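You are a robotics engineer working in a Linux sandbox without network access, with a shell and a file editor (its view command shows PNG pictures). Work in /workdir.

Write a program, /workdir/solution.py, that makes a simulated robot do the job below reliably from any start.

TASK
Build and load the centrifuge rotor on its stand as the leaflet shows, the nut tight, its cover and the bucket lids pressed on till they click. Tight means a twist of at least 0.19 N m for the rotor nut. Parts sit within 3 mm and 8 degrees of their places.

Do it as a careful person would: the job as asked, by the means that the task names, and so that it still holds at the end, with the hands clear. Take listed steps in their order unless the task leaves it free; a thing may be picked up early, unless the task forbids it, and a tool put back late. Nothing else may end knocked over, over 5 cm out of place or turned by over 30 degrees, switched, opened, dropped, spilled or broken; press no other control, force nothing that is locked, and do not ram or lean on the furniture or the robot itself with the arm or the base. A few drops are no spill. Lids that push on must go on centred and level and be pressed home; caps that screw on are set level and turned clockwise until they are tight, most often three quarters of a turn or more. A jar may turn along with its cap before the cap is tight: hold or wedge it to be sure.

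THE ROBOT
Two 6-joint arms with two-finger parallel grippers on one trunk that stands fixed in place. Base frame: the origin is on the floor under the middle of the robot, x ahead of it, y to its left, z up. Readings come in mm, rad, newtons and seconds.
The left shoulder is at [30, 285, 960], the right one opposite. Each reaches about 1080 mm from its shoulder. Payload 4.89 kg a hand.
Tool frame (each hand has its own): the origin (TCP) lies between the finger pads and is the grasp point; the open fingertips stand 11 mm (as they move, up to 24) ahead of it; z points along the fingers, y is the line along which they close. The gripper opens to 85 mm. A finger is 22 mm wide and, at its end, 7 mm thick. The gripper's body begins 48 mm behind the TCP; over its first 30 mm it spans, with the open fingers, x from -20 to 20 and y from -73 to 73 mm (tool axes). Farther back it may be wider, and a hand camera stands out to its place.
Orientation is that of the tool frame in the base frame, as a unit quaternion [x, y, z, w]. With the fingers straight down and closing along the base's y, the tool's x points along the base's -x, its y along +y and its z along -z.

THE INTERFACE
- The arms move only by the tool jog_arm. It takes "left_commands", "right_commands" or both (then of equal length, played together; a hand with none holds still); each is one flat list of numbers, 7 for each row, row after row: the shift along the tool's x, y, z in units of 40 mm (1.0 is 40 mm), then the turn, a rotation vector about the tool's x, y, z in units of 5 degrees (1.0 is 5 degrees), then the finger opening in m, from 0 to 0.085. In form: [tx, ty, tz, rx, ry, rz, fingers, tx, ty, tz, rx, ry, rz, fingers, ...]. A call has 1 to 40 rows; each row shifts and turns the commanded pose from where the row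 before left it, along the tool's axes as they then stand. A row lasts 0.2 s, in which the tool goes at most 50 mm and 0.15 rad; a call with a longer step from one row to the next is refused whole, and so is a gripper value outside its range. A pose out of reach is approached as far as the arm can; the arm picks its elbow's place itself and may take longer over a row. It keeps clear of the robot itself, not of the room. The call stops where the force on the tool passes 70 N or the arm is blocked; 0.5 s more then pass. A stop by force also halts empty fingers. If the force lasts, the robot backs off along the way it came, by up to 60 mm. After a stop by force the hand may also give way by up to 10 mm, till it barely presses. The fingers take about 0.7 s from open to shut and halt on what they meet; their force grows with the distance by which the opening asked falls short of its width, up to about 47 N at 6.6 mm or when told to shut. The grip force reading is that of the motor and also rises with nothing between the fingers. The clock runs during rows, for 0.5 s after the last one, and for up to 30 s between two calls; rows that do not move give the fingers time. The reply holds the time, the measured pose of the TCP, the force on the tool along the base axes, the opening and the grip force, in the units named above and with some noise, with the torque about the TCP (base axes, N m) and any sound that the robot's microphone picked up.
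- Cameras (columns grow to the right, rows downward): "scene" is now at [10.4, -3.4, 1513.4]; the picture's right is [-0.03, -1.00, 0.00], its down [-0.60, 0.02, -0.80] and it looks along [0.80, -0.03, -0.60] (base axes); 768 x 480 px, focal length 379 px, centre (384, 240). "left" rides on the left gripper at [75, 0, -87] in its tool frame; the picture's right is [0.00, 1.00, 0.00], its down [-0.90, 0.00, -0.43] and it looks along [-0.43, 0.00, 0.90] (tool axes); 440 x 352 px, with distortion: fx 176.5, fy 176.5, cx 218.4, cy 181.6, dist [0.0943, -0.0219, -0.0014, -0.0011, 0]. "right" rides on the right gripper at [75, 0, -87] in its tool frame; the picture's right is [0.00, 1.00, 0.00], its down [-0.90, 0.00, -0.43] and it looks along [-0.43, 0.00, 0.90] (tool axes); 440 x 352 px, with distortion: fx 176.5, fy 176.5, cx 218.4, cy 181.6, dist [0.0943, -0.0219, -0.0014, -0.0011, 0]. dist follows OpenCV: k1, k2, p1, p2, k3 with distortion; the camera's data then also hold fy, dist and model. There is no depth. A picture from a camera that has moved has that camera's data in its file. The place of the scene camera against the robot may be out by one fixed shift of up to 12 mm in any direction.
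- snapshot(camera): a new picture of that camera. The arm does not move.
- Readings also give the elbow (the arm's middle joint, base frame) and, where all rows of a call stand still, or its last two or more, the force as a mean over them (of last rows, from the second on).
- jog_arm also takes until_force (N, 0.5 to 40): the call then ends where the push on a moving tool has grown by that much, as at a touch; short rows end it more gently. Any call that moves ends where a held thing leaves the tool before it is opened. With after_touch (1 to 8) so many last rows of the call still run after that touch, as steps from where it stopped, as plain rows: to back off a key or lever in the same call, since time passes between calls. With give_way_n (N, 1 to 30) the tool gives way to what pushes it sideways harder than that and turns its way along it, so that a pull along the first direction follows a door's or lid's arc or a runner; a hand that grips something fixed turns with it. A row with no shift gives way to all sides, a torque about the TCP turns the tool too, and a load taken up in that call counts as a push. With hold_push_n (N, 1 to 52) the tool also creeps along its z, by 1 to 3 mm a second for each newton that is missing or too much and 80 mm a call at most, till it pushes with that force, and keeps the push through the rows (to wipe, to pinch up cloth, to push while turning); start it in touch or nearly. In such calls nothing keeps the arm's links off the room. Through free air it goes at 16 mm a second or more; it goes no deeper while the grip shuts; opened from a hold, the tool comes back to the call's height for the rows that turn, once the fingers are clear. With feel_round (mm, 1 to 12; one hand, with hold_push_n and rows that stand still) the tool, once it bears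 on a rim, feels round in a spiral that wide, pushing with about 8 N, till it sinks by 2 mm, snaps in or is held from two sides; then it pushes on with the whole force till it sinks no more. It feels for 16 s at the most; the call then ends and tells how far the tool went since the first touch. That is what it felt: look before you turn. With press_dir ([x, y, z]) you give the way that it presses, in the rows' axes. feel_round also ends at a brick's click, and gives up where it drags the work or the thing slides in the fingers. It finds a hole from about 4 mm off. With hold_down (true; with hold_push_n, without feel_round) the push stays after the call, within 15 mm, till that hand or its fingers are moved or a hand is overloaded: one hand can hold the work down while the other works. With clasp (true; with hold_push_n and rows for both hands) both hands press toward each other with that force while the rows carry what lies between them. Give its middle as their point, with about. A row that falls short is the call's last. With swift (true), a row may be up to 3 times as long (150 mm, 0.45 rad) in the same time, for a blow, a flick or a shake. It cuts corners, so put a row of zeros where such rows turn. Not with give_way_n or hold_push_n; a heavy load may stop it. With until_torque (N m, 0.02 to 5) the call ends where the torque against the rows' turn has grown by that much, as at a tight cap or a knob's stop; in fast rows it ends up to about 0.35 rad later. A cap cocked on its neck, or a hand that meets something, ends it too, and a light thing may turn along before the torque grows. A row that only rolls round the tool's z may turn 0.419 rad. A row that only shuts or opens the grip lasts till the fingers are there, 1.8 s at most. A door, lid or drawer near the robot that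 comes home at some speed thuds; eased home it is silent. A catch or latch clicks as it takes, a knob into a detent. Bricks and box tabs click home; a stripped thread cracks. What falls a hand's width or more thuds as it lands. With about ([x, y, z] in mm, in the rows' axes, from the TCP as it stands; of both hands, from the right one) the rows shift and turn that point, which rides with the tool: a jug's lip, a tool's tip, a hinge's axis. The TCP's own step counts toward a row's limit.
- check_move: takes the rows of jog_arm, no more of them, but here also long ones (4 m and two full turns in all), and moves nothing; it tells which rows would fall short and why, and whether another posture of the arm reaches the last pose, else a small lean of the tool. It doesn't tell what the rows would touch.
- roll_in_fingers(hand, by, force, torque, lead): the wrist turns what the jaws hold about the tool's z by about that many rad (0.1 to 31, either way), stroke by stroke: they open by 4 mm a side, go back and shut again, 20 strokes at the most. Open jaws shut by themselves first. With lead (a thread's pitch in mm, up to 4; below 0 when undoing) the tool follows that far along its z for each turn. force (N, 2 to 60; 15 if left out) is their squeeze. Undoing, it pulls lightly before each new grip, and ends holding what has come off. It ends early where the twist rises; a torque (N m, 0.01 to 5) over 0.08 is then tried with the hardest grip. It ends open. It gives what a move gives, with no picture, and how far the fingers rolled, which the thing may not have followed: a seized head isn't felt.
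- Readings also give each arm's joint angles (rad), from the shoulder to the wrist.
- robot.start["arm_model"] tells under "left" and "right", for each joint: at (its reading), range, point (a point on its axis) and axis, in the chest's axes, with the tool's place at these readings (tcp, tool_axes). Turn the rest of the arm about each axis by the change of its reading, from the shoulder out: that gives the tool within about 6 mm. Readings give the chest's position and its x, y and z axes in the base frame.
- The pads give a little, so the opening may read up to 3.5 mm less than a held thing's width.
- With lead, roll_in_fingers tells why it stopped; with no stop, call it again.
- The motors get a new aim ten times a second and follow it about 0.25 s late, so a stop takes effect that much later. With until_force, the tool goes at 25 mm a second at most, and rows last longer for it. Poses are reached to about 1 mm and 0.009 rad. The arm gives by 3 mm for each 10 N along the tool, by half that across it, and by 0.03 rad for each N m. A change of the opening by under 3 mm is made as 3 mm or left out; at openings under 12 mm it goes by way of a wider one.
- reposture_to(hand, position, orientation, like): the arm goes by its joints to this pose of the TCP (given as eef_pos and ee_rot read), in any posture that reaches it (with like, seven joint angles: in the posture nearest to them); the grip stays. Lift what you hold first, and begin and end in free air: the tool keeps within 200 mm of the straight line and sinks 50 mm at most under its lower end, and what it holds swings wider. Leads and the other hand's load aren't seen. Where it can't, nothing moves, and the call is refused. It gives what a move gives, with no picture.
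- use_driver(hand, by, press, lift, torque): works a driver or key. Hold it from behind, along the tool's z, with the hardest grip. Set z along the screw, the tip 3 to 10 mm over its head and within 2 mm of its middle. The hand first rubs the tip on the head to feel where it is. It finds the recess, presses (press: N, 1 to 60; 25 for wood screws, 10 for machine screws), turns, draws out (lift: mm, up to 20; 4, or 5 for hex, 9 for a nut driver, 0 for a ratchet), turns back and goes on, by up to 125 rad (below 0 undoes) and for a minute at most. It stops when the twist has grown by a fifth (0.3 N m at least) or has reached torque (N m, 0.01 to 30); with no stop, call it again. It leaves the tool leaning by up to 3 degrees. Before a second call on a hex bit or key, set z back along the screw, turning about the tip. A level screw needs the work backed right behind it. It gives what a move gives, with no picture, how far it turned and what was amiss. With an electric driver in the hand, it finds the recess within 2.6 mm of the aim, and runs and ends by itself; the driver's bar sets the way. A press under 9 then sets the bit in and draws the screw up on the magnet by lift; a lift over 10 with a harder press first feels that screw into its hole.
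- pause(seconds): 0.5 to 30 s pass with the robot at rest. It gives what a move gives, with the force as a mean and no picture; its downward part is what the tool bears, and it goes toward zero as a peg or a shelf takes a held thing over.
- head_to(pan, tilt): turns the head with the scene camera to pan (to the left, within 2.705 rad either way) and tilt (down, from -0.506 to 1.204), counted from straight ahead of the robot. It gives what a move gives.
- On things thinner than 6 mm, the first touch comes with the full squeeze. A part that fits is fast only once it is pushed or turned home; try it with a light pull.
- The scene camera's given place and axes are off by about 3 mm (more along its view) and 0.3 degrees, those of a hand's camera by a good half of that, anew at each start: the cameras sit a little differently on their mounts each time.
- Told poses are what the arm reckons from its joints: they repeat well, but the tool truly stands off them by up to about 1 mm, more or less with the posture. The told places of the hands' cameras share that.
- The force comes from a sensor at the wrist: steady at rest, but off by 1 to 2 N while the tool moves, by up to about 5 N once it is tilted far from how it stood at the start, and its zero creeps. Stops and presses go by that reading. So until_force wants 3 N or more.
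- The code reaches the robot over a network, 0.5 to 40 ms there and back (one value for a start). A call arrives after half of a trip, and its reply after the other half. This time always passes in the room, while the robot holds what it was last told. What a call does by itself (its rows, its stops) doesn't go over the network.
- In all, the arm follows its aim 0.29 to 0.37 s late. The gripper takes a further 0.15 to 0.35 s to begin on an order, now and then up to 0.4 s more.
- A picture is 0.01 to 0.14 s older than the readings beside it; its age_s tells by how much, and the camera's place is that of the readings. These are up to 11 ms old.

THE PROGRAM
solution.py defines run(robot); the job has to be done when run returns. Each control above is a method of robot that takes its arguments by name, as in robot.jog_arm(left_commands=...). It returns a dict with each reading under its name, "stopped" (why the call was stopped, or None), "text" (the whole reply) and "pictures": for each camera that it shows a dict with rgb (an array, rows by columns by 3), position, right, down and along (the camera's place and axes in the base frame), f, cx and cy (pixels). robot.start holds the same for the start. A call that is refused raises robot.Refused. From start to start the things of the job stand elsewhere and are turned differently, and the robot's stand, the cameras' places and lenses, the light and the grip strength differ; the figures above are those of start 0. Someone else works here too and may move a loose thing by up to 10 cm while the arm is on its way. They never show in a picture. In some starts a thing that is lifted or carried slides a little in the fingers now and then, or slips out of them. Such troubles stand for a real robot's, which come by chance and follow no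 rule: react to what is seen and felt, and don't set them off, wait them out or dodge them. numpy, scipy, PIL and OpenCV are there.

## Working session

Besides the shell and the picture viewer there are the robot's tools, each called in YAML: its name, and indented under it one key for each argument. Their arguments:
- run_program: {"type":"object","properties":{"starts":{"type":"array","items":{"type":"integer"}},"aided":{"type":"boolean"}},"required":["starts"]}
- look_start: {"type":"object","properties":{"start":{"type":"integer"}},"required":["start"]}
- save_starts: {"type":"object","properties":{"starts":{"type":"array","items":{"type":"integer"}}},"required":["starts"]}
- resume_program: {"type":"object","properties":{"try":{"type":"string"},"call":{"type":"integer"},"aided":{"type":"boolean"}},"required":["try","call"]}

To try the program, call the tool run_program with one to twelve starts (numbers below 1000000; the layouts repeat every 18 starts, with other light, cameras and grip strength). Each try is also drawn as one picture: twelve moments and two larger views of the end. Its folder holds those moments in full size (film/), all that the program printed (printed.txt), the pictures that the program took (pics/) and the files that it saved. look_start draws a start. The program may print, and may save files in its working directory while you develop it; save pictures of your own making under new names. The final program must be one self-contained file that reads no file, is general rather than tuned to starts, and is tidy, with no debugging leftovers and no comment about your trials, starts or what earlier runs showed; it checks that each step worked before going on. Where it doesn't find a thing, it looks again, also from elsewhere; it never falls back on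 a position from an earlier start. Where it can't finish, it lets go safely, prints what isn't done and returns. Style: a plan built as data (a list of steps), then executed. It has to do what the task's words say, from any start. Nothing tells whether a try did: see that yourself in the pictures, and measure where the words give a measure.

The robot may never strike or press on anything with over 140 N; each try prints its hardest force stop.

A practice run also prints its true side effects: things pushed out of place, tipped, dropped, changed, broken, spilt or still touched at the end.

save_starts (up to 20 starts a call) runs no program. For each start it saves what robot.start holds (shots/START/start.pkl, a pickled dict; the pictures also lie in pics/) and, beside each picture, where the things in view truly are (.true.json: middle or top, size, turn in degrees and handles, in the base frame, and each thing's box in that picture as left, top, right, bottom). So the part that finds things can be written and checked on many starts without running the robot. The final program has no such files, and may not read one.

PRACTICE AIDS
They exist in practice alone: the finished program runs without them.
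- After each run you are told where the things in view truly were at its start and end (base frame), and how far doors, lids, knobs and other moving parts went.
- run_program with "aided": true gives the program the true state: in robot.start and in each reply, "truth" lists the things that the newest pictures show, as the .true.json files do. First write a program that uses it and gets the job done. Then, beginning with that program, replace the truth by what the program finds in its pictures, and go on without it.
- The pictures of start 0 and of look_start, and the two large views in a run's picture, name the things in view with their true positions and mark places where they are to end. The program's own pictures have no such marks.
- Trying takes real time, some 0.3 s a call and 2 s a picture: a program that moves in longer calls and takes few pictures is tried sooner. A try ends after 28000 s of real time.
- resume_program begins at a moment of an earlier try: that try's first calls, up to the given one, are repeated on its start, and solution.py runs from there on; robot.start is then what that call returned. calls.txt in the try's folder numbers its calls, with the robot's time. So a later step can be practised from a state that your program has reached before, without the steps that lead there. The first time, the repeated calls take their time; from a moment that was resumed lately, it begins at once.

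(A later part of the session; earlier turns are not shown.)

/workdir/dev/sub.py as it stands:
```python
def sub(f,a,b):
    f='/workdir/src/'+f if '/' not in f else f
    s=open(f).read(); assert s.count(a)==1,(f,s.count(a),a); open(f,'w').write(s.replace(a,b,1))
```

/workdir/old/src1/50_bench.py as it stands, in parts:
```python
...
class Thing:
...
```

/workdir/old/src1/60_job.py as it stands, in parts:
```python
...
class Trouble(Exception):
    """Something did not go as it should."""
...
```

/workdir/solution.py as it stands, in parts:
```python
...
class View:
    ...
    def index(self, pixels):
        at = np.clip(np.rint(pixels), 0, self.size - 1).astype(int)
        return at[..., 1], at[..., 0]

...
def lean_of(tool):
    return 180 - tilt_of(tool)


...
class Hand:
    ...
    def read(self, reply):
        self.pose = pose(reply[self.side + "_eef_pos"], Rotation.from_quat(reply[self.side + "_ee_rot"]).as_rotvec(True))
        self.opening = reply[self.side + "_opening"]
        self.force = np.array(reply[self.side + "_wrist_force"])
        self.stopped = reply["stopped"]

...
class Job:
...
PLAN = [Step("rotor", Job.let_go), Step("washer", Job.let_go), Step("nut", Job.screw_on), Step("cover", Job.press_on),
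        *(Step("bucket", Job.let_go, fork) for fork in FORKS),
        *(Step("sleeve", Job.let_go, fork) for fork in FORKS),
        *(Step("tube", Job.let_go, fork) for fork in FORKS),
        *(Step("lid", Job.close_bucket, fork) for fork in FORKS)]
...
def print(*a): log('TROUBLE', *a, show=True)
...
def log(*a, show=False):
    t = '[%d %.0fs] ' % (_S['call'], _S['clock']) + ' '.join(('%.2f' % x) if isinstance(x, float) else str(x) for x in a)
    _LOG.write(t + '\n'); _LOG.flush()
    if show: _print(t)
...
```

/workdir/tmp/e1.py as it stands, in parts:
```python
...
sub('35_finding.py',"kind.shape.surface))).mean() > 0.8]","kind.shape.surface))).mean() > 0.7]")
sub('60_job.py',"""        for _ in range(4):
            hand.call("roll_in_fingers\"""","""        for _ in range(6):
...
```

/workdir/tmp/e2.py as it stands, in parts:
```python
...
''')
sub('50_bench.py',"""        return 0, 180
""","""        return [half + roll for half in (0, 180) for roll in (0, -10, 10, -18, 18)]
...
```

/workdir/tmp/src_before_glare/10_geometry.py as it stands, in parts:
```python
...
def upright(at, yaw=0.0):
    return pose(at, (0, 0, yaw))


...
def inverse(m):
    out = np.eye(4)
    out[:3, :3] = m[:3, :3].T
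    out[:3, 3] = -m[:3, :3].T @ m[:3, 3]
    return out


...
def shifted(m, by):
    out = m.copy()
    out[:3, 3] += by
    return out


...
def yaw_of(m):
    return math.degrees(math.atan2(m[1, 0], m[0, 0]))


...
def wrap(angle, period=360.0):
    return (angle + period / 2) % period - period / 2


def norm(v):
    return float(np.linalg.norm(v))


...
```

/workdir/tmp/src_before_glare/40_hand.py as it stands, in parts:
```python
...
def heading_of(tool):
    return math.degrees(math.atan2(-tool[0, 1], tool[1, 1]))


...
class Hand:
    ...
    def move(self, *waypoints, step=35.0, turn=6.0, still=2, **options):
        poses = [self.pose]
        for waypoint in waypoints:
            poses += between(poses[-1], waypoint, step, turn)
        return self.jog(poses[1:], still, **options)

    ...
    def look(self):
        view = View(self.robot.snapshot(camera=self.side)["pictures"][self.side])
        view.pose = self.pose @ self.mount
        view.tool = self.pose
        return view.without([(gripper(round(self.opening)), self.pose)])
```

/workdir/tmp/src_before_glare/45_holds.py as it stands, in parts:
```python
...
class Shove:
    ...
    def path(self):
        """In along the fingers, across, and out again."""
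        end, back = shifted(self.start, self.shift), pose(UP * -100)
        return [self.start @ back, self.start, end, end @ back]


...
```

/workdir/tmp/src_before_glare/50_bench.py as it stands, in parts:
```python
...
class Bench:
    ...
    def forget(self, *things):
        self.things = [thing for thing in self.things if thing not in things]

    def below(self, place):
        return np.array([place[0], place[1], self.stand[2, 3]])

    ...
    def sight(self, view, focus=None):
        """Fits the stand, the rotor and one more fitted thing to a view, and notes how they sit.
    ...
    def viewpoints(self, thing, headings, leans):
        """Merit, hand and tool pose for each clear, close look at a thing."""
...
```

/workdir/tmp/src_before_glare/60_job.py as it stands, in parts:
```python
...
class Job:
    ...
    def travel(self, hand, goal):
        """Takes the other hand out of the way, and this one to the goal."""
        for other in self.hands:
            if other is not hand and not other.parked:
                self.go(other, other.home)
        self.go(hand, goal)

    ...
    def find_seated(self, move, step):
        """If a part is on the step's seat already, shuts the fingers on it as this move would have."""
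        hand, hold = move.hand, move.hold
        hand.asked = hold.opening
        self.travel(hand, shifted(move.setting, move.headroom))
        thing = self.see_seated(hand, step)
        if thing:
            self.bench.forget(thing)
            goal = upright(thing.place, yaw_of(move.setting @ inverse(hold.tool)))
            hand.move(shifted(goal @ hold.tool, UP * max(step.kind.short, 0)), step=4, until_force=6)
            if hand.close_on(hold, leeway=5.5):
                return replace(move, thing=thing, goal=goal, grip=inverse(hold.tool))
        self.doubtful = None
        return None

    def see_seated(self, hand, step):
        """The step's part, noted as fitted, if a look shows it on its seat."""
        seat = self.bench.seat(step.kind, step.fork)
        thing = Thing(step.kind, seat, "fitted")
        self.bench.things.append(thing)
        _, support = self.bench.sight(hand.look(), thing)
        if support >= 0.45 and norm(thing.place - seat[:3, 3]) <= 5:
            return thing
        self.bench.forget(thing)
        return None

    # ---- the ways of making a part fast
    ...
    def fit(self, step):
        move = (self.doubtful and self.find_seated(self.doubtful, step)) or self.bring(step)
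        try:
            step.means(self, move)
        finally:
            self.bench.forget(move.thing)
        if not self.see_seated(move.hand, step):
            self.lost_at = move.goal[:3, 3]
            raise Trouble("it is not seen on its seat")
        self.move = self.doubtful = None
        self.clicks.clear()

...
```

```bash
cd /workdir; cat src/10_geometry.py src/20_parts.py
```

```text
import copy
import itertools
import math
import re
from collections import Counter
from contextlib import suppress
from dataclasses import dataclass, replace
from functools import lru_cache

import cv2
import numpy as np
from scipy.ndimage import map_coordinates
from scipy.spatial import ConvexHull
from scipy.spatial.transform import Rotation

# ------------------------------------------------------------------ geometry
# Lengths are in mm and angles in degrees. A pose is a 4 x 4 matrix.

UP = np.array([0.0, 0.0, 1.0])


def pose(at=(0, 0, 0), turn=(0, 0, 0)):
    """The pose with its origin at `at`, turned by the rotation vector `turn`."""
    m = np.eye(4)
    m[:3, :3] = cv2.Rodrigues(np.radians(np.asarray(turn, float)))[0]
    m[:3, 3] = at
    return m


def upright(at, yaw=0.0):
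    return pose(at, (0, 0, yaw))


def spun(m, by):
    """The pose, turned about its own z axis."""
    return m @ pose(turn=(0, 0, by))


def inverse(m):
    out = np.eye(4)
    out[:3, :3] = m[:3, :3].T
    out[:3, 3] = -m[:3, :3].T @ m[:3, 3]
    return out


def apply(m, points):
    return np.asarray(points, float) @ m[:3, :3].T + m[:3, 3]


def shifted(m, by):
    out = m.copy()
    out[:3, 3] += by
    return out


def turn_between(a, b):
    """The rotation vector, in a's axes, that turns pose a into pose b."""
    return Rotation.from_matrix(a[:3, :3].T @ b[:3, :3]).as_rotvec(degrees=True)


def yaw_of(m):
    return math.degrees(math.atan2(m[1, 0], m[0, 0]))


def tilt_of(m):
    return math.degrees(math.acos(np.clip(m[2, 2], -1, 1)))


def is_standing(m):
    return tilt_of(m) <= 3


def is_leaning(m):
    return 3 < tilt_of(m) < 60


def wrap(angle, period=360.0):
    return (angle + period / 2) % period - period / 2


def norm(v):
    return float(np.linalg.norm(v))


def circle(radius, z, n=48):
    a = np.arange(n) * 2 * np.pi / n
    return np.stack([radius * np.cos(a), radius * np.sin(a), np.full(n, float(z))], -1)


def lathe(*profile):
    """Corners of a round convex body, from (radius, height) pairs."""
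    return np.vstack([circle(r, z) for r, z in profile])


def block(xs, ys, zs):
    return np.array([[x, y, z] for x in xs for y in ys for z in zs], float)


def subdivide(ring, longest=6.0):
    """The closed line through these corners, with no piece longer than `longest`."""
    sides = np.roll(ring, -1, 0) - ring
    pieces = np.ceil(np.linalg.norm(sides, axis=1) / longest).clip(1).astype(int)
    which = np.repeat(np.arange(len(ring)), pieces)
    share = (np.arange(len(which)) - (np.cumsum(pieces) - pieces)[which]) / pieces[which]
    return ring[which] + sides[which] * share[:, None]


class Solid:
    """A convex body. `tone` names the colour channel in which its outline shows."""

    def __init__(self, corners, tone=None):
        self.corners = np.asarray(corners, float)
        self.tone = tone
        hull = ConvexHull(self.corners)
        self.planes = np.unique(hull.equations.round(4), axis=0)
        self.faces = self.corners[hull.simplices]

    def crosses(self, eye, points, grow, reach=1.0):
        """Whether the sight lines to the points, `reach` times as long, pass through the body."""
        start = self.planes[:, :3] @ eye + self.planes[:, 3] - grow
        rate = (points - eye) @ self.planes[:, :3].T
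        rate[np.abs(rate) < 1e-9] = 1e-9
        t = -start / rate
        enter = np.where(rate < 0, t, 0).max(-1)
        leave = np.where(rate > 0, t, np.inf).min(-1)
        return enter < np.minimum(leave, reach)


class Shape:
    """Convex solids, with closed lines on them as (corners, tone).

    A crease has that tone within it, a band has it above.
    """

    def __init__(self, solids, creases=(), bands=()):
        self.solids, self.creases, self.bands = list(solids), list(creases), list(bands)
        self.corners = np.vstack([s.corners for s in self.solids])
        points = np.vstack([subdivide(face) for solid in self.solids for face in solid.faces])
        self.surface = points[np.unique(np.rint(points / 6), axis=0, return_index=True)[1]]


def posts_at(at, posts):
    """Obstacles are upright posts, as rows of x, y, top and radius. This moves them to a pose."""
    posts = np.array(posts, float)
    return np.column_stack([apply(at, posts[:, :3]), posts[:, 3]])


def posts_under(points):
    """Thin posts that reach up to these points."""
    points = points[np.argsort(-points[:, 2])]
    tops = points[np.unique(np.rint(points[:, :2] / 8), axis=0, return_index=True)[1]]
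    return np.column_stack([tops, np.full(len(tops), 5)])


def distances(points, posts):
    """How far each point lies beside, and how far above, each post."""
    apart = points[:, None] - posts[:, :3]
    return np.hypot(apart[..., 0], apart[..., 1]) - posts[:, 3], apart[..., 2]


def clearance(points, posts):
    return float(np.maximum(*distances(points, posts)).min(initial=math.inf))


def rise_over(points, posts, gap):
    """How far the points have to rise, or may sink, to pass over the posts with this gap."""
    beside, above = distances(points, posts)
    return float(np.where(beside < gap, gap - above, -math.inf).max())


# --------------------------------------------------------------------- parts
# A part's frame has its origin in the middle of its foot and z along its axis.

def trunnion(y0, y1):
    return np.vstack([circle(3.5, y, 16)[:, [0, 2, 1]] + [0, 0, PIN_HEIGHT] for y in (y0, y1)])


def fork_arm(side, quarter):
    """One arm of a rotor fork, as the solids before and behind its notch."""
    ys = (side * 23.5, side * 31.5)
    turn = upright((0, 0, 0), 90 * quarter)
    pieces = [block((31.5, 59), ys, (0, 22)),
              block((59, 72), ys, (0, 10)),
              np.vstack([block((70.5, 82), ys, (5, 18)), block((73, 77), ys, (0, 22))])]
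    return [Solid(apply(turn, piece)) for piece in pieces]


def fork_top(side, quarter):
    y0, y1 = sorted((side * 23.5, side * 31.5))
    return apply(upright((0, 0, 0), 90 * quarter), [[31.5, y0, 22], [58.5, y0, 22], [58.5, y1, 22], [31.5, y1, 22]])


def square(half, z):
    return np.array([[half, half, z], [-half, half, z], [-half, -half, z], [half, -half, z]], float)


PIN_HEIGHT = 56.4
FORK_ARMS = [(side, quarter) for side in (-1, 1) for quarter in range(4)]

STAND = Shape(
    [Solid(np.vstack([square(80.1, 0), square(80.1, 8), square(79.1, 9)]), "dark"),
     Solid(lathe((22.2, 9), (22.2, 15))), Solid(lathe((14.2, 9), (14.2, 66))),
     Solid(block((-7, 7), (-7, 7), (66, 80))), Solid(lathe((4, 66), (4, 113), (3, 114)), "any")],
    [(circle(22.2, 15.2), "light"), (circle(14.2, 66), "any")])
ROTOR = Shape(
    [Solid(block((-31.5, 31.5), (-31.5, 31.5), (0, 22))), Solid(lathe((18, 22), (18, 31), (17, 32)))]
    + [solid for arm in FORK_ARMS for solid in fork_arm(*arm)],
    [(circle(4.6, 32), "dark"), (circle(17.5, 31.8), "any"), (square(31.5, 22), "any")]
    + [(fork_top(*arm), "any") for arm in FORK_ARMS])
WASHER = Shape([Solid(lathe((15.5, 0), (16, 1), (16, 5), (15.2, 6)), "yellow")])
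NUT = Shape([Solid(lathe((15, 0), (15, 13)), "any"), Solid(lathe((11.2, 13), (11.2, 20), (10.4, 21)), "any")],
            [(circle(4.2, 21), "dark"), (circle(4.2, 0), "dark")]
            + [(circle(*rim), "any") for rim in ((11, 20.6), (11.4, 13.1), (14.8, 13), (14.6, 0))])
COVER = Shape([Solid(lathe((14.5, 0), (14.5, 11.5), (13, 13)), "red")], [(circle(11.9, 0), "dark")])
BUCKET = Shape(
    [Solid(lathe((20.5, 0), (22, 2), (22.4, 67.8)), "dark"), Solid(lathe((20.2, 67.8), (20.2, 77), (19.5, 78)), "dark"),
     Solid(trunnion(22, 31)), Solid(trunnion(-22, -31))],
    [(circle(18.8, 78), "dark")])
BUCKET_MOUTH = Shape([Solid(lathe((20.2, 68), (20.2, 78)))], [(circle(18.2, 78), "dark")])
PINS = Shape([Solid(lathe((22.4, 0), (22.4, 67.8))), Solid(lathe((20.2, 67.8), (20.2, 78))),
              Solid(trunnion(22, 31), "any"), Solid(trunnion(-22, -31), "any")])
SLEEVE = Shape([Solid(lathe((16.4, 0), (17.4, 1.5), (17.4, 38)), "yellow"),
                Solid(lathe((20.3, 38), (20.3, 46.5)), "yellow")],
               [(circle(14.6, 46.5), "dark"), (circle(14.6, 0), "dark")])
TUBE_CAP = Solid(lathe((14.7, 92), (14.7, 104), (13.8, 105)), "green")
TUBE = Shape([Solid(lathe((5.5, 0), (13.8, 16), (13.8, 92))), TUBE_CAP])
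BARE_TUBE = Shape([Solid(lathe((4.6, 0), (12.8, 16), (12.8, 79.5)), "brown"),
                   Solid(lathe((13.8, 79.5), (13.8, 92))), TUBE_CAP])
LID = Shape([Solid(lathe((24, 0), (24, 47), (23.5, 47.7)), "any")],
            [(circle(23.8, 47.5), "blue"), (circle(21, 0), "any")],
            [(circle(24, 5.7), "light")] * 3)  # only the band tells a lid's ends apart, so it counts threefold


STAND_POSTS = [(0, 0, 7, 80), (0, 0, 15, 22), (0, 0, 66, 14.5), (0, 0, 80, 10), (0, 0, 114, 4)] + [
    (*corner, 8) for corner in subdivide(square(73, 7), 10)]
ROTOR_POSTS = [(0, 0, 22, 31.5), (0, 0, 32, 18)] + [
    (*apply(upright((0, 0, 0), 90 * quarter), (along, side * 27.5, 22)), 4.5)
    for side, quarter in FORK_ARMS for along in range(20, 81, 6)]
# The leaflet leans back behind the stand.
LEAFLET_POSTS = [(220 + back, aside, 1.4 * back + 10, 20) for back in range(10, 190, 25) for aside in range(-330, 331, 30)]
# Where a fallen part may rest by the stand: the height, and how near to and how far from the spindle.
STAND_LEVELS = ((0, 72, 135), (9, 25, 80), (88, 20, 85))
RACK_POSTS = [(0, 0, 38, 38)]
FORK_RADIUS = 66.0
PITCH = 1.25  # of the spindle's thread
CARRY_GAP = 15.0  # between a hand, with what it holds, and all that it passes
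HOVER = 14.0  # over the entry to its seat, where a part is lined up


@dataclass(frozen=True, eq=False)
class Kind:
    name: str
    shape: Shape
    posts: list         # the room that it takes up
    count: int
    mark: tuple         # round mark on top that gives it away: tone, inner and outer radius, radius around
    colour: tuple       # tone and least value of that tone on the mark
    patch: tuple        # that gives it away when it lies on its side: least value of that tone, radius, height
    width: float        # between the finger pads
    grip_height: float  # of the fingertips over its foot
    leans: tuple        # that the tool may have
    lift: float         # how far straight up it may have to go, before it can be carried off
    seat: float         # height of its foot over the stand's foot, when fitted
    entry: float        # how far above that it begins to go in
    tilts: tuple = ()   # at which it comes to rest when it has fallen over
    onto: str = None    # the part in a fork that it has to meet
    period: float = 0   # turn after which it looks the same; 0 if it is round
    raised: float = 0   # height of its foot over the bench, if it stands in a rack
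    short: float = -4   # how far above its seat the hand stops lowering it
    enough: float = 9   # how near to its seat it has to get before it is let go

    @property
    def height(self):
        return self.shape.corners[:, 2].max()

    @property
    def bare(self):
        """Its shape as seen in the open. Of a tube in a rack or a sleeve only the cap is sure to show."""
        return BARE_TUBE if self.shape is TUBE else self.shape

    @property
    def seated(self):
        """Its shape as seen on the stand. A bucket's sides do not show against the stand's plate."""
        return BUCKET_MOUTH if self.shape is BUCKET else self.shape

    def middle(self, at):
        return apply(at, UP * self.height / 2)

    def resting(self, ground, tilt, yaw=0.0):
        """Its pose with its middle over a place on the ground, and its top tilted toward `yaw`."""
        at = pose(turn=(0, tilt, 0)) @ pose(UP * -self.height / 2)
        return upright(ground - UP * apply(at, self.shape.corners)[:, 2].min(), yaw) @ at


STEEP, LEANING = (0, 3, 6, 10, 14, 18), (8, 12, 16, 20, 24, 28, 32, 36, 40)
KINDS = {kind.name: kind for kind in (
    Kind("rotor", ROTOR, ROTOR_POSTS, 1, ("dark", 0, 4.6, 10), ("dark", -0.65), None,
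         width=63, grip_height=3, leans=STEEP, lift=45, seat=66, entry=48, period=90, enough=11),
    Kind("washer", WASHER, [(0, 0, 6, 16)], 1, ("yellow", 6, 15, 22), ("yellow", 0.04), None,
         width=32, grip_height=1, leans=STEEP, lift=45, seat=98, entry=16),
    Kind("nut", NUT, [(0, 0, 21, 15)], 1, ("dark", 0, 4.2, 9), ("dark", -0.65), (-0.95, 18, 10),
         width=30, grip_height=2.5, leans=(0,), lift=45, seat=104.3, entry=8, tilts=(90, 121), enough=10.5),
    Kind("cover", COVER, [(0, 0, 13, 14.5)], 1, ("red", 0, 14, 20), ("red", 0.2), (0.1, 15, 6.5),
         width=29, grip_height=2, leans=STEEP, lift=45, seat=118, entry=7.5, tilts=(90,), enough=5.5),
    Kind("bucket", BUCKET, [(0, 0, 78, 22.5), (0, 27, 60, 4.5), (0, -27, 60, 4.5)], 4,
         ("dark", 0, 18, 27), ("dark", -0.3), (-0.52, 42, 39),
         width=44.8, grip_height=61.8, leans=LEANING, lift=85, seat=22, entry=66, tilts=(90,),
         period=180, short=6.5, enough=10.5),
    Kind("sleeve", SLEEVE, [(0, 0, 46.5, 20.3)], 4, ("yellow", 15, 20, 27), ("yellow", 0.25), (0.15, 30, 23),
         width=40.6, grip_height=33, leans=LEANING, lift=60, seat=62, entry=38, tilts=(86,),
         onto="bucket", short=6, enough=16),
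    Kind("tube", TUBE, [(0, 0, 105, 14.7)], 4, ("green", 0, 14, 20), ("green", 0.1), (0.1, 15, 100),
         width=29.4, grip_height=88, leans=LEANING, lift=112, seat=27, entry=81, tilts=(89,), onto="sleeve", raised=4),
    Kind("lid", LID, [(0, 0, 47.7, 24)], 4, ("blue", 0, 23, 31), ("blue", 0.05), (0.03, 33, 24),
         width=48, grip_height=20, leans=LEANING, lift=60, seat=90, entry=42, tilts=(90,), onto="sleeve"),
)}


def fingertip(opening):
    """How far the fingertips stand ahead of the TCP at this opening."""
    return -32.5 + math.sqrt(56.5 ** 2 - (opening / 2 - 6.5) ** 2)


@lru_cache(maxsize=None)
def gripper(opening):
    """The gripper with its camera, in the tool's frame and a little oversize."""
    half, tip = opening / 2, fingertip(opening)
    solids = [Solid(block((-22, 22), (-38, 38), (-90, -48))), Solid(lathe((38, -150), (38, -62))),
              Solid(block((30, 100), (-20, 20), (-135, -90)))]
    for s in (-1, 1):
        solids += [Solid(block((-11, 11), (s * half, s * (half + 8)), (tip, tip - 38))),
                   Solid(np.vstack([block((-8, 8), (s * half, s * (half + 11)), (tip - 10,)),
                                    block((-8, 8), (s * half, s * (half + 15)), (tip - 38,))])),
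                   Solid(np.vstack([block((-19, 19), (s * (half + 2), s * (half + 16)), (tip - 36,)),
                                    block((-19, 19), (s * (half + 2), s * (half + 30)), (tip - 52,)),
                                    block((-19, 19), (s * 12, s * max(half + 30, 52)), (-75,))]))]
    return Shape(solids)


FINGERTIPS = Shape(
    [Solid(block((-10.5, 8.5), (s * 42.6, s * 51.1), (10.6, -25.5)), "dark") for s in (-1, 1)]
    + [Solid(np.vstack([block((-3.6, 9.7), (s * 44.6, s * 53.7), (-3, -25.5)),
                        block((-3.6, 9.7), (s * 44.6, s * 51), (0.9,))]), "dark") for s in (-1, 1)])
```

```bash
cd /workdir; cat src/40_hand.py src/45_holds.py
```

```text
# ---------------------------------------------------------------------- arms

FINGERS_DOWN = pose(turn=(0, 180, 0))
CAMERA_IN_TOOL = np.array([75.0, 0.0, -87.0])
OPEN = 85.0
WRIST_RADIUS = 65.0


class Trouble(Exception):
    """Something did not go as it should."""


def tool_pose(at, heading, lean):
    """Fingers down and leaning toward `heading`, closing along a level line."""
    return upright(at, heading) @ pose(turn=(0, -lean, 0)) @ FINGERS_DOWN


def heading_of(tool):
    return math.degrees(math.atan2(-tool[0, 1], tool[1, 1]))


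def lean_of(tool):
    return 180 - tilt_of(tool)


def viewpoint(target, distance, heading, lean, off_axis=10.0):
    """The tool pose whose camera sees the target, `off_axis` degrees further from the fingers."""
    tool = tool_pose((0, 0, 0), heading, lean)
    a = math.radians(25.4 - off_axis)
    return shifted(tool, target - apply(tool, CAMERA_IN_TOOL + distance * np.array([-math.sin(a), 0, math.cos(a)])))


def between(a, b, step, turn):
    """Tool poses from a (left out) to b along a straight line. The heading never swings through the rear."""
    shift, swing = b[:3, 3] - a[:3, 3], heading_of(b) - heading_of(a)
    rest = turn_between(upright((0, 0, 0), swing) @ a, b)
    n = max(1, math.ceil(norm(shift) / step), math.ceil((abs(swing) + norm(rest)) / turn))
    return [upright(a[:3, 3] + shift * k / n, swing * k / n) @ shifted(a, -a[:3, 3]) @ pose(turn=rest * k / n)
            for k in range(1, n + 1)]


class Hand:
    """One arm with its gripper and camera. Moves are reckoned from the measured pose."""

    def __init__(self, robot, side, clicks):
        self.robot, self.side, self.clicks = robot, side, clicks
        self.mirror = np.array([1, 1 if side == "left" else -1, 1])
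        self.shoulder = np.add(robot.start["chest position"], robot.start["arm_model"][side]["point"][0])
        self.home = tool_pose(self.shoulder + self.mirror * [390, 30, 290], 0, 0)
        self.read(robot.start)
        self.mount = inverse(self.pose) @ View(robot.start["pictures"][side]).pose
        self.asked = min(self.opening, OPEN)
        self.load = None

    def read(self, reply):
        self.pose = pose(reply[self.side + "_eef_pos"], Rotation.from_quat(reply[self.side + "_ee_rot"]).as_rotvec(True))
        self.opening = reply[self.side + "_opening"]
        self.force = np.array(reply[self.side + "_wrist_force"])
        self.stopped = reply["stopped"]

    def call(self, control, **arguments):
        reply = getattr(self.robot, control)(**arguments)
        self.read(reply)
        for line in reply["text"].splitlines():
            self.clicks += re.findall(r"snap|pop", line) if line.startswith("heard") else []

    @property
    def place(self):
        return self.pose[:3, 3]

    @property
    def parked(self):
        return norm(self.place - self.home[:3, 3]) < 20

    @property
    def holds(self):
        return self.load and self.opening > self.load.hold.width / 2 and "left the tool" not in (self.stopped or "")

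    def posture(self, tool):
        """What the arm has to spare at a pose (mm of stretch, or degrees of a joint), and where its wrist joints are."""
        x, z = tool[:3, 0] * self.mirror, tool[:3, 2] * self.mirror
        wrist = (tool[:3, 3] - self.shoulder) * self.mirror - 242 * z
        out = math.sqrt(max(wrist[0] ** 2 + wrist[1] ** 2 - 134 ** 2, 1.0))
        pan = pose(turn=(0, 0, math.degrees(math.atan2(wrist[1], wrist[0]) + math.atan2(134, out))))[:3, :3]
        x, z = x @ pan, z @ pan
        bend, pitch = math.degrees(math.acos(np.clip(-z[1], -1, 1))), math.atan2(-z[0], -z[2])
        link = 100 * np.array([-math.cos(pitch), 0, math.sin(pitch)])
        stretch = math.hypot(out + link[0], wrist[2] + link[2])
        x = (pose(turn=(-bend, 0, 0)) @ pose(turn=(0, -math.degrees(pitch), 0)))[:3, :3] @ x
        roll = math.degrees(math.atan2(x[2], -x[0]))
        joints = self.shoulder + self.mirror * (wrist + np.array([0 * link, link, link + [0, 134, 0]]) @ pan.T)
        return min(816.5 - stretch, stretch - 300, 170 - abs(roll), 70 - abs(bend - 90)), joints

    def slack(self, tool):
        return self.posture(tool)[0]

    def within_reach(self, tool):
        """The pose, drawn in toward the shoulder as far as the arm needs it."""
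        inward = (self.shoulder - tool[:3, 3]) * [1, 1, 0]
        choices = (shifted(tool, inward / norm(inward) * by) for by in range(0, 150, 2))
        return next((choice for choice in choices if self.slack(choice) >= 3), tool)

    def bearing(self, place):
        return math.degrees(math.atan2(*(place - self.shoulder)[1::-1]))

    def jog(self, poses, still=2, **options):
        """One row to each pose, then rows at rest. Tells whether all of them ran."""
        rows, last = [], self.pose
        for tool in list(poses) + [None] * still:
            tool = last if tool is None else tool
            rows.append([*(inverse(last) @ tool)[:3, 3] / 40, *turn_between(last, tool) / 5, self.asked / 1000])
            last = tool
        for first in range(0, len(rows), 40):
            flat = [float(v) for row in rows[first:first + 40] for v in row]
            self.call("jog_arm", **{self.side + "_commands": flat}, **options)
            if self.load and not self.holds:
                raise Trouble("it has slipped out of the fingers")
            if self.stopped:
                return False
        return True

    def move(self, *waypoints, step=35.0, turn=6.0, still=2, **options):
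        poses = [self.pose]
        for waypoint in waypoints:
            poses += between(poses[-1], waypoint, step, turn)
        return self.jog(poses[1:], still, **options)

    def rise(self, by, step=8.0):
        self.move(self.within_reach(shifted(self.pose, UP * by)), step=step)

    def trim(self, goal):
        """Takes out what the arm is left off its goal in free air."""
        for _ in range(2):
            if norm(goal[:3, 3] - self.place) > 0.8 or norm(turn_between(self.pose, goal)) > 0.5:
                self.move(goal, step=5)

    def push_down(self, force, poses=(), rows=10):
        self.jog(poses, rows, hold_push_n=force, press_dir=[float(v) for v in -self.pose[2, :3]])

    def set_fingers(self, opening):
        self.asked = float(np.clip(opening, 0, OPEN))
        self.jog([], still=1)

    def close_on(self, hold, leeway=3):
        """Shuts the fingers, and opens them again unless they meet something of the right width."""
        self.set_fingers(0)
        if abs(self.opening - hold.width + 0.5) > leeway:
            self.set_fingers(hold.opening)
        return not self.asked

    def look(self):
        view = View(self.robot.snapshot(camera=self.side)["pictures"][self.side])
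        view.pose = self.pose @ self.mount
        view.tool = self.pose
        return view.without([(gripper(round(self.opening)), self.pose)])


# ------------------------------------------------------------- holding parts

@dataclass(frozen=True, eq=False)
class Hold:
    """A way to hold a part: the tool's pose in the part's frame, and the width between the pads."""
    tool: np.ndarray
    width: float

    @property
    def opening(self):
        """With this the fingers pass over the part."""
        return min(OPEN, round(self.width) + 16)


def end_hold(end, width, height, lean):
    """From one end, with the fingertips `height` short of the other and the part's axis running through the pads."""
    across = math.copysign(min(abs(lean) / 3, width / 5.5), lean)
    height += (11 - abs(across)) * math.sin(math.radians(abs(lean)))
    return Hold(end @ tool_pose(UP * height, 0, lean) @ pose((-across, 0, -fingertip(width))), width)


def top_holds(kind, leans):
    return [end_hold(np.eye(4), kind.width, kind.grip_height, lean) for lean in leans]


def all_holds(kind):
    """From the top, from the foot and from the side, for a part that has to be moved or turned over first."""
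    if kind.shape is ROTOR:
        return top_holds(kind, kind.leans)
    foot = kind.shape.corners[kind.shape.corners[:, 2] <= 20]
    width = 2 * np.hypot(foot[:, 0], foot[:, 1]).max()
    leans = (-58, -52, -46, -30, -15, 0, 15, 30, 36, 42)
    return (top_holds(kind, leans)
            + [end_hold(pose(UP * kind.height, (0, 180, 0)), width, max(kind.height - 20, 2), lean) for lean in leans]
            + [Hold(tool_pose(UP * min(kind.height / 2, 25), 0, lean) @ pose(UP * (7 - fingertip(width))), width)
               for lean in (-110, -90, -70, 70, 90, 110)])


def headroom(tool, hold, points):
    """How far the tool has to rise for its fingertips to be clear of these points."""
    tips = apply(tool, block((-11, 11), (-hold.opening / 2, hold.opening / 2), (fingertip(hold.width),)))
    return UP * (points[:, 2].max() - tips[:, 2].min() + 22)


@dataclass(eq=False)
class Thing:
    kind: Kind
    pose: np.ndarray
    state: str            # "unsure", "loose", "held" or "fitted"
    weight: float = 0     # of the best sighting of it
    support: float = 0
    studied: bool = False  # whether it has been looked at from the side, where it now is
    mishaps: int = 0

    @property
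    def place(self):
        return self.pose[:3, 3]

    @property
    def middle(self):
        return self.kind.middle(self.pose)

    @property
    def stands(self):
        return is_standing(self.pose)

    @property
    def racked(self):
        return bool(self.kind.raised) and self.stands and self.state == "loose"

    @property
    def vague(self):
        """Whether it takes a look from the side to tell which way it points."""
        return not self.studied and (self.kind.shape is BUCKET or not self.stands)

    @property
    def points(self):
        return apply(self.pose, self.kind.shape.surface)

    @property
    def posts(self):
        if not self.stands:
            return posts_under(self.points)
        return posts_at(self.pose, self.kind.posts + RACK_POSTS * self.racked)


@dataclass(eq=False)
class Move:
    """How a hand takes a thing and brings it to a goal."""
    hand: Hand
    thing: Thing
    hold: Hold
    spin: float         # of the hold about the thing's axis
    goal: np.ndarray
    setting: np.ndarray  # the tool's pose at the goal
    merit: float
    grip: np.ndarray = None   # the thing's pose in the tool's frame, as last seen
    taken: np.ndarray = None  # the same, as seen just after it was lifted or had slid

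    @property
    def taking(self):
        return spun(self.thing.pose, self.spin) @ self.hold.tool

    @property
    def headroom(self):
        """Over the thing at its goal."""
        return headroom(self.setting, self.hold, apply(self.goal, self.thing.kind.shape.corners))


@dataclass(eq=False)
class Shove:
    """How shut fingertips slide a thing along."""
    hand: Hand
    start: np.ndarray
    shift: np.ndarray
    presses: bool  # whether they drag it by its top, rather than push it

    @property
    def path(self):
        """In along the fingers, across, and out again."""
        end, back = shifted(self.start, self.shift), pose(UP * -100)
        return [self.start @ back, self.start, end, end @ back]


def shove_start(points, way, level, heading, lean):
    """Shut fingertips behind these points and `level` over the lowest, or else, with no level, on top of them."""
    tool, low, high = tool_pose((0, 0, 0), heading, lean), points.min(0), points.max(0)
    fingers = apply(tool, grid((11, 11), (8, 8), (20, 2)) + UP * (fingertip(0) - 20))
    rise = (low[2] + level if level else high[2] + 4) - fingers[:, 2].min()
    tips = fingers[fingers[:, 2] + rise < high[2] + 4.5]
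    over = ((low + high) / 2 - tips.mean(0)) * [1, 1, 0]
    ahead = (points @ way).min() - ((tips + over) @ way).max() - 5 if level else np.ptp(points @ way) / 7
    return shifted(tool, UP * rise + over + way * ahead)


def shove_starts(thing, shift):
    """Where a shove can start, and whether it presses.

    A bucket is hooked by its mouth. Only what neither tips nor rolls is dragged by its top.
    """
    kind, points, way = thing.kind, thing.points, shift / norm(shift)
    headings = range(-150, 151, 15)
    if kind.shape is BUCKET and tilt_of(thing.pose) < 45:
        for heading, lean in itertools.product(range(0, 360, 15), (0, 8)):
            yield thing.pose @ tool_pose(UP * (kind.height - 20), heading, lean) @ pose(UP * -fingertip(0)), False
        return
    steady = thing.stands and kind.height < kind.width or abs(way @ thing.pose[:3, 2]) > 0.95
    for level in [None] if steady else [3, 12]:
        for heading, lean in itertools.product(headings, (-72, -60, -45, -30, 0, 15, 30, 38, 46, 52)):
            yield shove_start(points, way, level, heading, lean), steady
```

```bash
cd /workdir; cat dev/build.py dev/hooks.py dev/sub.py dev/lg.sh dev/ends.py tmp/margins.py; cat tmp/exp.py
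```

```text
"""build.py final | build.py LAST [run_dir step]"""
import sys,glob,base64,pickle
src=''.join(open(f).read() for f in sorted(glob.glob('/workdir/src/*.py')))
if sys.argv[1]!='final':
    res=''
    if len(sys.argv)>3:
        raw=open(glob.glob('/workdir/runs/%s*/state%02d.pkl'%(sys.argv[2],int(sys.argv[3])))[0],'rb').read(); res=base64.b64encode(raw).decode()
        print('resume at call',pickle.loads(raw)['call'])
    src+='\nLAST=%s\nRESUME=%r\nHOOKS=%r\n'%(sys.argv[1],res,open('/workdir/dev/hooks.py').read()+(open('/workdir/tmp/exp.py').read() if 'exp' in sys.argv else ''))+open('/workdir/dev/debug.py').read()
compile(src,'solution.py','exec')
open('/workdir/solution.py','w').write(src)
def _state(job):
    return dict(stand=job.bench.stand, things=[{**vars(t), 'kind': t.kind.name} for t in job.bench.things],
                hands=[{k: v for k, v in vars(h).items() if k not in ('robot', 'load', 'clicks')} for h in job.hands],
                job={k: v for k, v in vars(job).items() if k not in ('robot', 'hands', 'bench', 'clicks', 'move', 'doubtful')},
                bench={**{k: v for k, v in vars(job.bench).items() if k not in ('things', 'hands')}, 'upset': [k.name for k in job.bench.upset], 'given_up': []}, call=_S['call'])
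def _restore(robot, st):
    job = Job.__new__(Job); job.robot = robot; job.hands = []; job.clicks = []; job.lost_at = job.move = job.doubtful = None; vars(job).update(st['job'])
    for d in st['hands']:
        h = Hand.__new__(Hand); vars(h).update(d); h.robot = robot; h.load = None; h.clicks = job.clicks
        h.mirror = np.array([1, 1 if h.side == 'left' else -1, 1]); job.hands.append(h)
    job.bench = Bench(st['stand'], job.hands); vars(job.bench).update(st['bench']); job.bench.upset = {KINDS[n] for n in job.bench.upset}
    job.bench.things = [Thing(**{**t, 'kind': KINDS[t['kind']]}) for t in st['things']]
    return job
def _look(self, v):
    p = self.robot.last['pictures'][self.side]; job = _S['job']
    pickle.dump(dict(picture=dict(p), tool=self.pose, mount=self.mount, opening=self.opening, side=self.side, grip=self.load and self.load.grip,
                     load=self.load and self.load.thing.kind.name, truth=self.robot.last.get('truth'), stand=job.bench.stand,
                     things=[(t.kind.name, t.pose, t.state) for t in job.bench.things]), open('v%04d.pkl' % _S['call'], 'wb'))
    log('  look', self.side)
_wrap(Hand, 'look', _look)
def _move(g):
    return g and '%s %s at %s tilt %.0f: h%.0f l%.0f -> %s tilt %.0f h%.0f l%.0f merit %.1f' % (g.hand.side, g.thing.kind.name, g.thing.middle.round(), tilt_of(g.thing.pose),
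        heading_of(g.taking), lean_of(g.taking), g.goal[:3, 3].round(), tilt_of(g.goal), heading_of(g.setting), lean_of(g.setting), g.merit)
_wrap(Bench, 'next_move', lambda s, g, *a: log(' choose', _move(g)))
_wrap(Job, 'check_grip', lambda s, f, h, v, **k: log(' grip', (h.load.grip - inverse(h.load.hold.tool))[:3, 3], 'tilt %.1f' % (tilt_of(h.load.hold.tool @ h.load.grip)), 'sup', f.support, f.count, _true(h.load.thing.kind, h.pose @ h.load.grip)))
_wrap(Bench, 'sight', lambda s, r, v, f=None, *a: log(' sight', r[0], 'sup', r[1], 'rotor', [round(wrap(yaw_of(t.pose), 90), 1) for t in s.having('fitted', KINDS['rotor'])], f and (f.kind.name, f.place - s.stand[:3, 3], _true(f.kind, shifted(f.pose, r[0])))))
_wrap(Job, 'lower', lambda s, r, h, seat: log(' lowered', r, float(s.height_over(h, seat))))
_wrap(Bench, 'take_in', lambda s, r, *a, **k: log(' seen', [(t.kind.name, t.middle[:2].round(1).tolist(), round(tilt_of(t.pose)), round(t.support, 2), round(t.weight, 1), _true(t.kind, t.pose)[9:]) for t in r]))
_wrap(Job, 'search', lambda s, r, kind: log(' SURVEY', [(t.state[0], t.middle[:2].round().tolist(), round(tilt_of(t.pose)), round(t.support, 2), round(t.weight, 1)) for t in s.bench.things if t.kind is kind and t.state != 'fitted'], 'missing', s.bench.missing(kind)))
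_wrap(Job, 'study', lambda s, r, t: log(' studied', t.state, t.middle.round(), round(tilt_of(t.pose)), t.support, _true(t.kind, t.pose)))
_wrap(Bench, 'make_room', lambda s, g, *a: log(' choose ROOM', _move(g)))
def _result(s, r, step):
    seat = s.bench.seat(KINDS[step.part], step.fork)
    ts = [t for t in _S['truth'] if t['name'] == _NAMES[step.part] and norm(seat[:2, 3] - t['centre'][:2]) < 20]
    log(' RESULT', step.part, step.fork, [(t['centre'][:2], t['foot_top_z'], t['yaw'], t['tilt']) for t in ts])
_wrap(Job, 'fit', _result)
_cal = calibrate
def calibrate(*a):
    r = _cal(*a); log(' calibrated', r[0][:3, 3], _pose(r[1]), 'sup', r[2]); return r
_wrap(Bench, 'shove_for', lambda s, g, t: log(' choose SHOVE', t.kind.name, (t.middle - s.stand[:3, 3]).round(), round(tilt_of(t.pose)), g and (g.hand.side, g.presses, round(heading_of(g.start)), round(lean_of(g.start)), g.shift.round())))
def sub(f,a,b):
    f='/workdir/src/'+f if '/' not in f else f
    s=open(f).read(); assert s.count(a)==1,(f,s.count(a),a); open(f,'w').write(s.replace(a,b,1))
#!/bin/bash
# lg.sh run [from-step [to-step]] : the log without free-air moves
f=$(ls -d /workdir/runs/$1*|head -1)/log.txt
awk -v a="${2:-0}" -v b="${3:-99}" '/\] STEP /{s=$4} s!=""&&s>=a&&s<=b' $f | grep -v '^ \|Traceback\|  look \| seen \|jog_arm . [0-9]* {} .*| *$' | sed 's/array//g; s/true-est/te/; s/np.float64//g; s/stopped in row \([0-9]*\) ([a-z]* hand): the force on the tool changed by as much as was asked/touch@\1/g; s/ T \[[^]]*\]//; s/, .press_dir.: \[[^]]*\]//; s/  */ /g' | cut -c1-${W:-190}
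"""ends.py RUN : the last film frame of each try, cropped round the bench, and its last hand-camera picture"""
import sys,glob,cv2,numpy as np
ims=[]
for d in sorted(glob.glob('/workdir/runs/%s_*'%sys.argv[1])):
    im=cv2.imread(sorted(glob.glob(d+'/film/*.png'))[-1]); h,w=im.shape[:2]
    c=cv2.resize(im[int(h*.36):int(h*.72),int(w*.27):int(w*.72)],(420,210),interpolation=cv2.INTER_CUBIC)
    cv2.putText(c,d.split('_')[-1],(4,16),0,0.55,(0,0,200),2); ims.append(c)
while len(ims)%3: ims.append(ims[0]*0)
cv2.imwrite('/workdir/tmp/a.png',np.vstack([np.hstack(ims[i:i+3]) for i in range(0,len(ims),3)]))
import re,glob,sys,numpy as np
from collections import defaultdict
np.set_printoptions(suppress=True,precision=2,linewidth=170)
G=defaultdict(list)
for pre in sys.argv[1:]:
  for f in sorted(glob.glob('/workdir/runs/%s_*/log.txt'%pre)):
    L=open(f).read().splitlines(); part=None; run=f.split('/')[3]
    for i,l in enumerate(L):
        c=l[1:l.find(' ')]
        if '] STEP' in l: part=l.split()[4]
        if ' calibrated' in l: G['calib'].append((float(l.split()[-1]),run,c))
        if ' grip [' in l: G['grip '+part].append((float(re.search(r'sup (\S+)',l)[1]),run,c))
        if ' RESULT' in l:
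            s=next(x for x in L[i::-1] if ' sight ' in x); G['seated '+part].append((float(re.search(r'sup (\S+)',s)[1]),run,c))
        if ' lowered True' in l: G['lowered '+part].append((-float(l.split()[-1]),run,c))
for k in sorted(G):
    A=np.array([x[0] for x in G[k]]); print(k.ljust(15),len(A),np.percentile(A,[0,2,10,50]),[x[1][:3]+x[1][9:]+':'+x[2] for x in sorted(G[k])[:3]])
def experiment(job, robot, L, R):
    B = job.bench
    for h in sorted((L, R), key=lambda h: h.parked):
        h.asked = h.opening
        if not h.parked: h.rise(70)
    B.rack = np.vstack([B.rack, [*(B.stand[:3, 3] + UP * 175), 110]])
    for hand in sorted((L, R), key=lambda h: h.parked):
        hand.asked = OPEN
        for heading, lean in STAND_VIEWS[hand.side]:
            job.travel(hand, viewpoint(B.stand[:3, 3] + UP * 115, 250, heading, lean, 5))
            hand.look()
    log('END', show=True)
```

```bash
cd /workdir; cp -r src old/src9; cat dev/debug.py; python3 - <<'E'
import sys; sys.path.insert(0,'dev')
from sub import sub
sub('10_geometry.py','from contextlib import suppress','from contextlib import contextmanager, suppress')
sub('50_bench.py','''    def below(self, place):''','''    @contextmanager
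    def supposing(self, thing):
        """Reckons with a thing for a while."""
        self.things.append(thing)
        try:
            yield
        finally:
            self.forget(thing)

    def below(self, place):''')
sub('60_job.py','''        hand, hold = move.hand, move.hold
        hand.asked = hold.opening
        self.travel(hand, shifted(move.setting, move.headroom))
        thing = self.see_seated(hand, step)
        if thing:
            self.bench.forget(thing)
            goal = upright(thing.place, yaw_of(move.setting @ inverse(hold.tool)))
''','''        hand, hold, above = move.hand, move.hold, shifted(move.setting, move.headroom)
        hand.asked = hold.opening
        self.travel(hand, above)
        thing = self.see_seated(hand, step)
        if thing:
            with self.bench.supposing(thing):
                self.travel(hand, above)
            goal = upright(thing.place, yaw_of(move.setting @ inverse(hold.tool)))
''')
sub('60_job.py','''        """The step's part, noted as fitted, if a look shows it on its seat."""
        seat = self.bench.seat(step.kind, step.fork)
        thing = Thing(step.kind, seat, "fitted")
        self.bench.things.append(thing)
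        _, support = self.bench.sight(hand.look(), thing)
        if support >= 0.45 and norm(thing.place - seat[:3, 3]) <= 5:
            return thing
        self.bench.forget(thing)
        return None
''','''        """The step's part, if a look shows it on its seat."""
        seat = self.bench.seat(step.kind, step.fork)
        thing = Thing(step.kind, seat, "fitted")
        with self.bench.supposing(thing):
            for view in self.looks_at(hand, thing):
                _, support = self.bench.sight(view, thing)
                if support >= 0.45 and norm(thing.place - seat[:3, 3]) <= 5:
                    return thing
                thing.pose = seat
        return None

    def looks_at(self, hand, thing):
        """A view from where the hand is, and then one from elsewhere."""
        yield hand.look()
        headings = [wrap(heading_of(hand.pose) + off) for off in (-60, -40, 40, 60)]
        choices = [(merit, tool) for merit, by, tool in self.bench.viewpoints(thing, headings, (0, 10, 20)) if by is hand]
        if choices:
            self.travel(hand, max(choices, key=lambda choice: choice[0])[1])
            yield hand.look()
''')
sub('60_job.py','''        if not self.see_seated(move.hand, step):
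            self.lost_at = move.goal[:3, 3]
            raise Trouble("it is not seen on its seat")
''','''        thing = self.see_seated(move.hand, step)
        if thing is None:
            self.lost_at = move.goal[:3, 3]
            raise Trouble("it is not seen on its seat")
        self.bench.things.append(thing)
''')
E
```

```text
# ---- development harness (never part of the final program)
import os, pickle, base64, traceback, re as _re, time as _time
np.set_printoptions(suppress=True, precision=2, linewidth=200)
_print = print
def print(*a): log('TROUBLE', *a, show=True)
_LOG = open('log.txt', 'w')
_S = dict(call=0, clock=0.0, truth={}, views=0)
def log(*a, show=False):
    t = '[%d %.0fs] ' % (_S['call'], _S['clock']) + ' '.join(('%.2f' % x) if isinstance(x, float) else str(x) for x in a)
    _LOG.write(t + '\n'); _LOG.flush()
    if show: _print(t)
class _Robot:
    def __init__(s, r): s.r = r; s.start = r.start; s.Refused = r.Refused; s.last = None
    def __getattr__(s, name):
        f = getattr(s.r, name)
        def call(**k):
            rep = f(**k); _S['call'] += 1; s.last = rep
            _S['clock'] = rep.get('clock', _S['clock'])
            if rep.get('truth'): _S['truth'] = rep['truth']
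            if name != 'snapshot':
                side = k.get('hand') or ('right' if 'right_commands' in k else 'left')
                opts = {a: (np.round(b, 2).tolist() if isinstance(b, (list, float)) else b) for a, b in k.items() if 'commands' not in a}
                n = len(k.get(side + '_commands', [])) // 7
                extra = [l for l in rep['text'].split('\n') if not _re.match(r'(clock|left_|right_|chest|head pan|truth|\w+ joints allow)', l) and l.strip()]
                log('   ', name, side[0], n, opts, np.array(rep[side + '_eef_pos']), 'F', np.array(rep[side + '_wrist_force']), 'T', np.array(rep[side + '_wrist_torque']),
                    'o', rep[side + '_opening'], '|', _re.sub(r'; the commanded pose now lies.*?got', '', ' '.join(extra))[:400])
            return rep
        return call
def _wrap(cls, name, after):
    f = getattr(cls, name)
    def g(self, *a, **k):
        r = f(self, *a, **k); after(self, r, *a, **k); return r
    setattr(cls, name, g)
def _pose(m): return '%s yaw %.1f tilt %.1f' % (m[:3, 3], yaw_of(m), tilt_of(m))
_NAMES = {'rotor': 'centrifuge rotor', 'washer': 'clamp washer', 'nut': 'rotor nut', 'cover': 'nut cover', 'bucket': 'rotor bucket', 'sleeve': 'tube sleeve', 'tube': 'crude oil tube', 'lid': 'bucket lid'}
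def _true(kind, at):
    ts = [t for t in _S['truth'] or [] if t['name'] == _NAMES[kind.name]]
    if not ts: return ''
    c = apply(at, [0, 0, kind.height / 2])
    t = min(ts, key=lambda t: norm(c - t['centre']))
    return 'true-est %s dyaw %.1f tilt %s' % (t['centre'] - c, wrap(t['yaw'] - yaw_of(at), kind.period) if kind.period else 0, t['tilt'])
_recover = Job.recover
def _rec(job):
    k = len(job.bench.having('fitted'))
    if k != _S.get('step') and k < 20:
        _S['step'] = k; log('STEP', k, PLAN[k].part, PLAN[k].fork)
        if job.move is None and not os.path.exists('state%02d.pkl' % k): pickle.dump({**_state(job), 'step': k}, open('state%02d.pkl' % k, 'wb'))
    _recover(job)
Job.recover = _rec
exec(HOOKS)
def run(robot):
    robot = _Robot(robot)
    first = 0
    if RESUME:
        st = pickle.loads(base64.b64decode(RESUME)); first = st['step']; _S['call'] = st['call']
        job = _restore(robot, st)
        _S['job'] = job
    else:
        job = _S['job'] = Job(robot)
    try:
        if 'experiment' in globals():
            for h in job.hands: h.read(robot.start)
            return experiment(job, robot, *job.hands)
        if not RESUME:
            job.get_ready()
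            log('stand', _pose(job.bench.stand), [(t.kind.name, t.place[:2].round().tolist(), round(t.support, 2)) for t in job.bench.things])
        job.carry_out(PLAN[:LAST])
        pickle.dump({**_state(job), 'step': LAST}, open('state%02d.pkl' % LAST, 'wb'))
        if LAST == 20: job.finish()
        log('END', show=True)
    except Exception as e:
        log('FAILED', _S.get('step'), repr(e), show=True); log(traceback.format_exc())
```

```bash
cd /workdir; cp tmp/exp.py tmp/exp_views.py; cat > tmp/exp.py <<'E'
_fit2 = Job.fit
def _side(job, hand, step, what):
    B = job.bench
    seat = B.seat(step.kind, step.fork); thing = Thing(step.kind, seat, 'fitted')
    saved = [(t, t.pose) for t in B.things]
    with B.supposing(thing):
        views = job.looks_at(hand, thing); next(views); view = next(views, None)
        if view is None: log(' SIDE', what, step.part, step.fork, 'none')
        else:
            _, sup = B.sight(view, thing)
            log(' SIDE', what, step.part, step.fork, float(sup), norm(thing.place - seat[:3, 3]), hand.side, round(heading_of(hand.pose)), round(lean_of(hand.pose)))
    for t, p in saved: t.pose = p
_see = Job.see_seated
def _see2(job, hand, step):
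    thing = _see(job, hand, step)
    if thing and job.move is not None and job.move.thing not in job.bench.things:
        _side(job, hand, step, 'present')
        k = PLAN.index(step)
        if k < 19:
            with job.bench.supposing(thing): _side(job, hand, PLAN[k + 1], 'absent')
    return thing
Job.see_seated = _see2
E
python3 dev/build.py 20 && python3 - <<'E'
import subprocess
E
python3 - <<'E'
import sys,glob
src=open('/workdir/dev/build.py').read()
print('len argv check: exp as third arg works only with run/step' )
E
sed -i 's/if len(sys.argv)>3:/if len(sys.argv)>3 and sys.argv[2]!="exp":/' dev/build.py; python3 dev/build.py 20 exp; grep -c SIDE solution.py
```

```text
len argv check: exp as third arg works only with run/step
1
```

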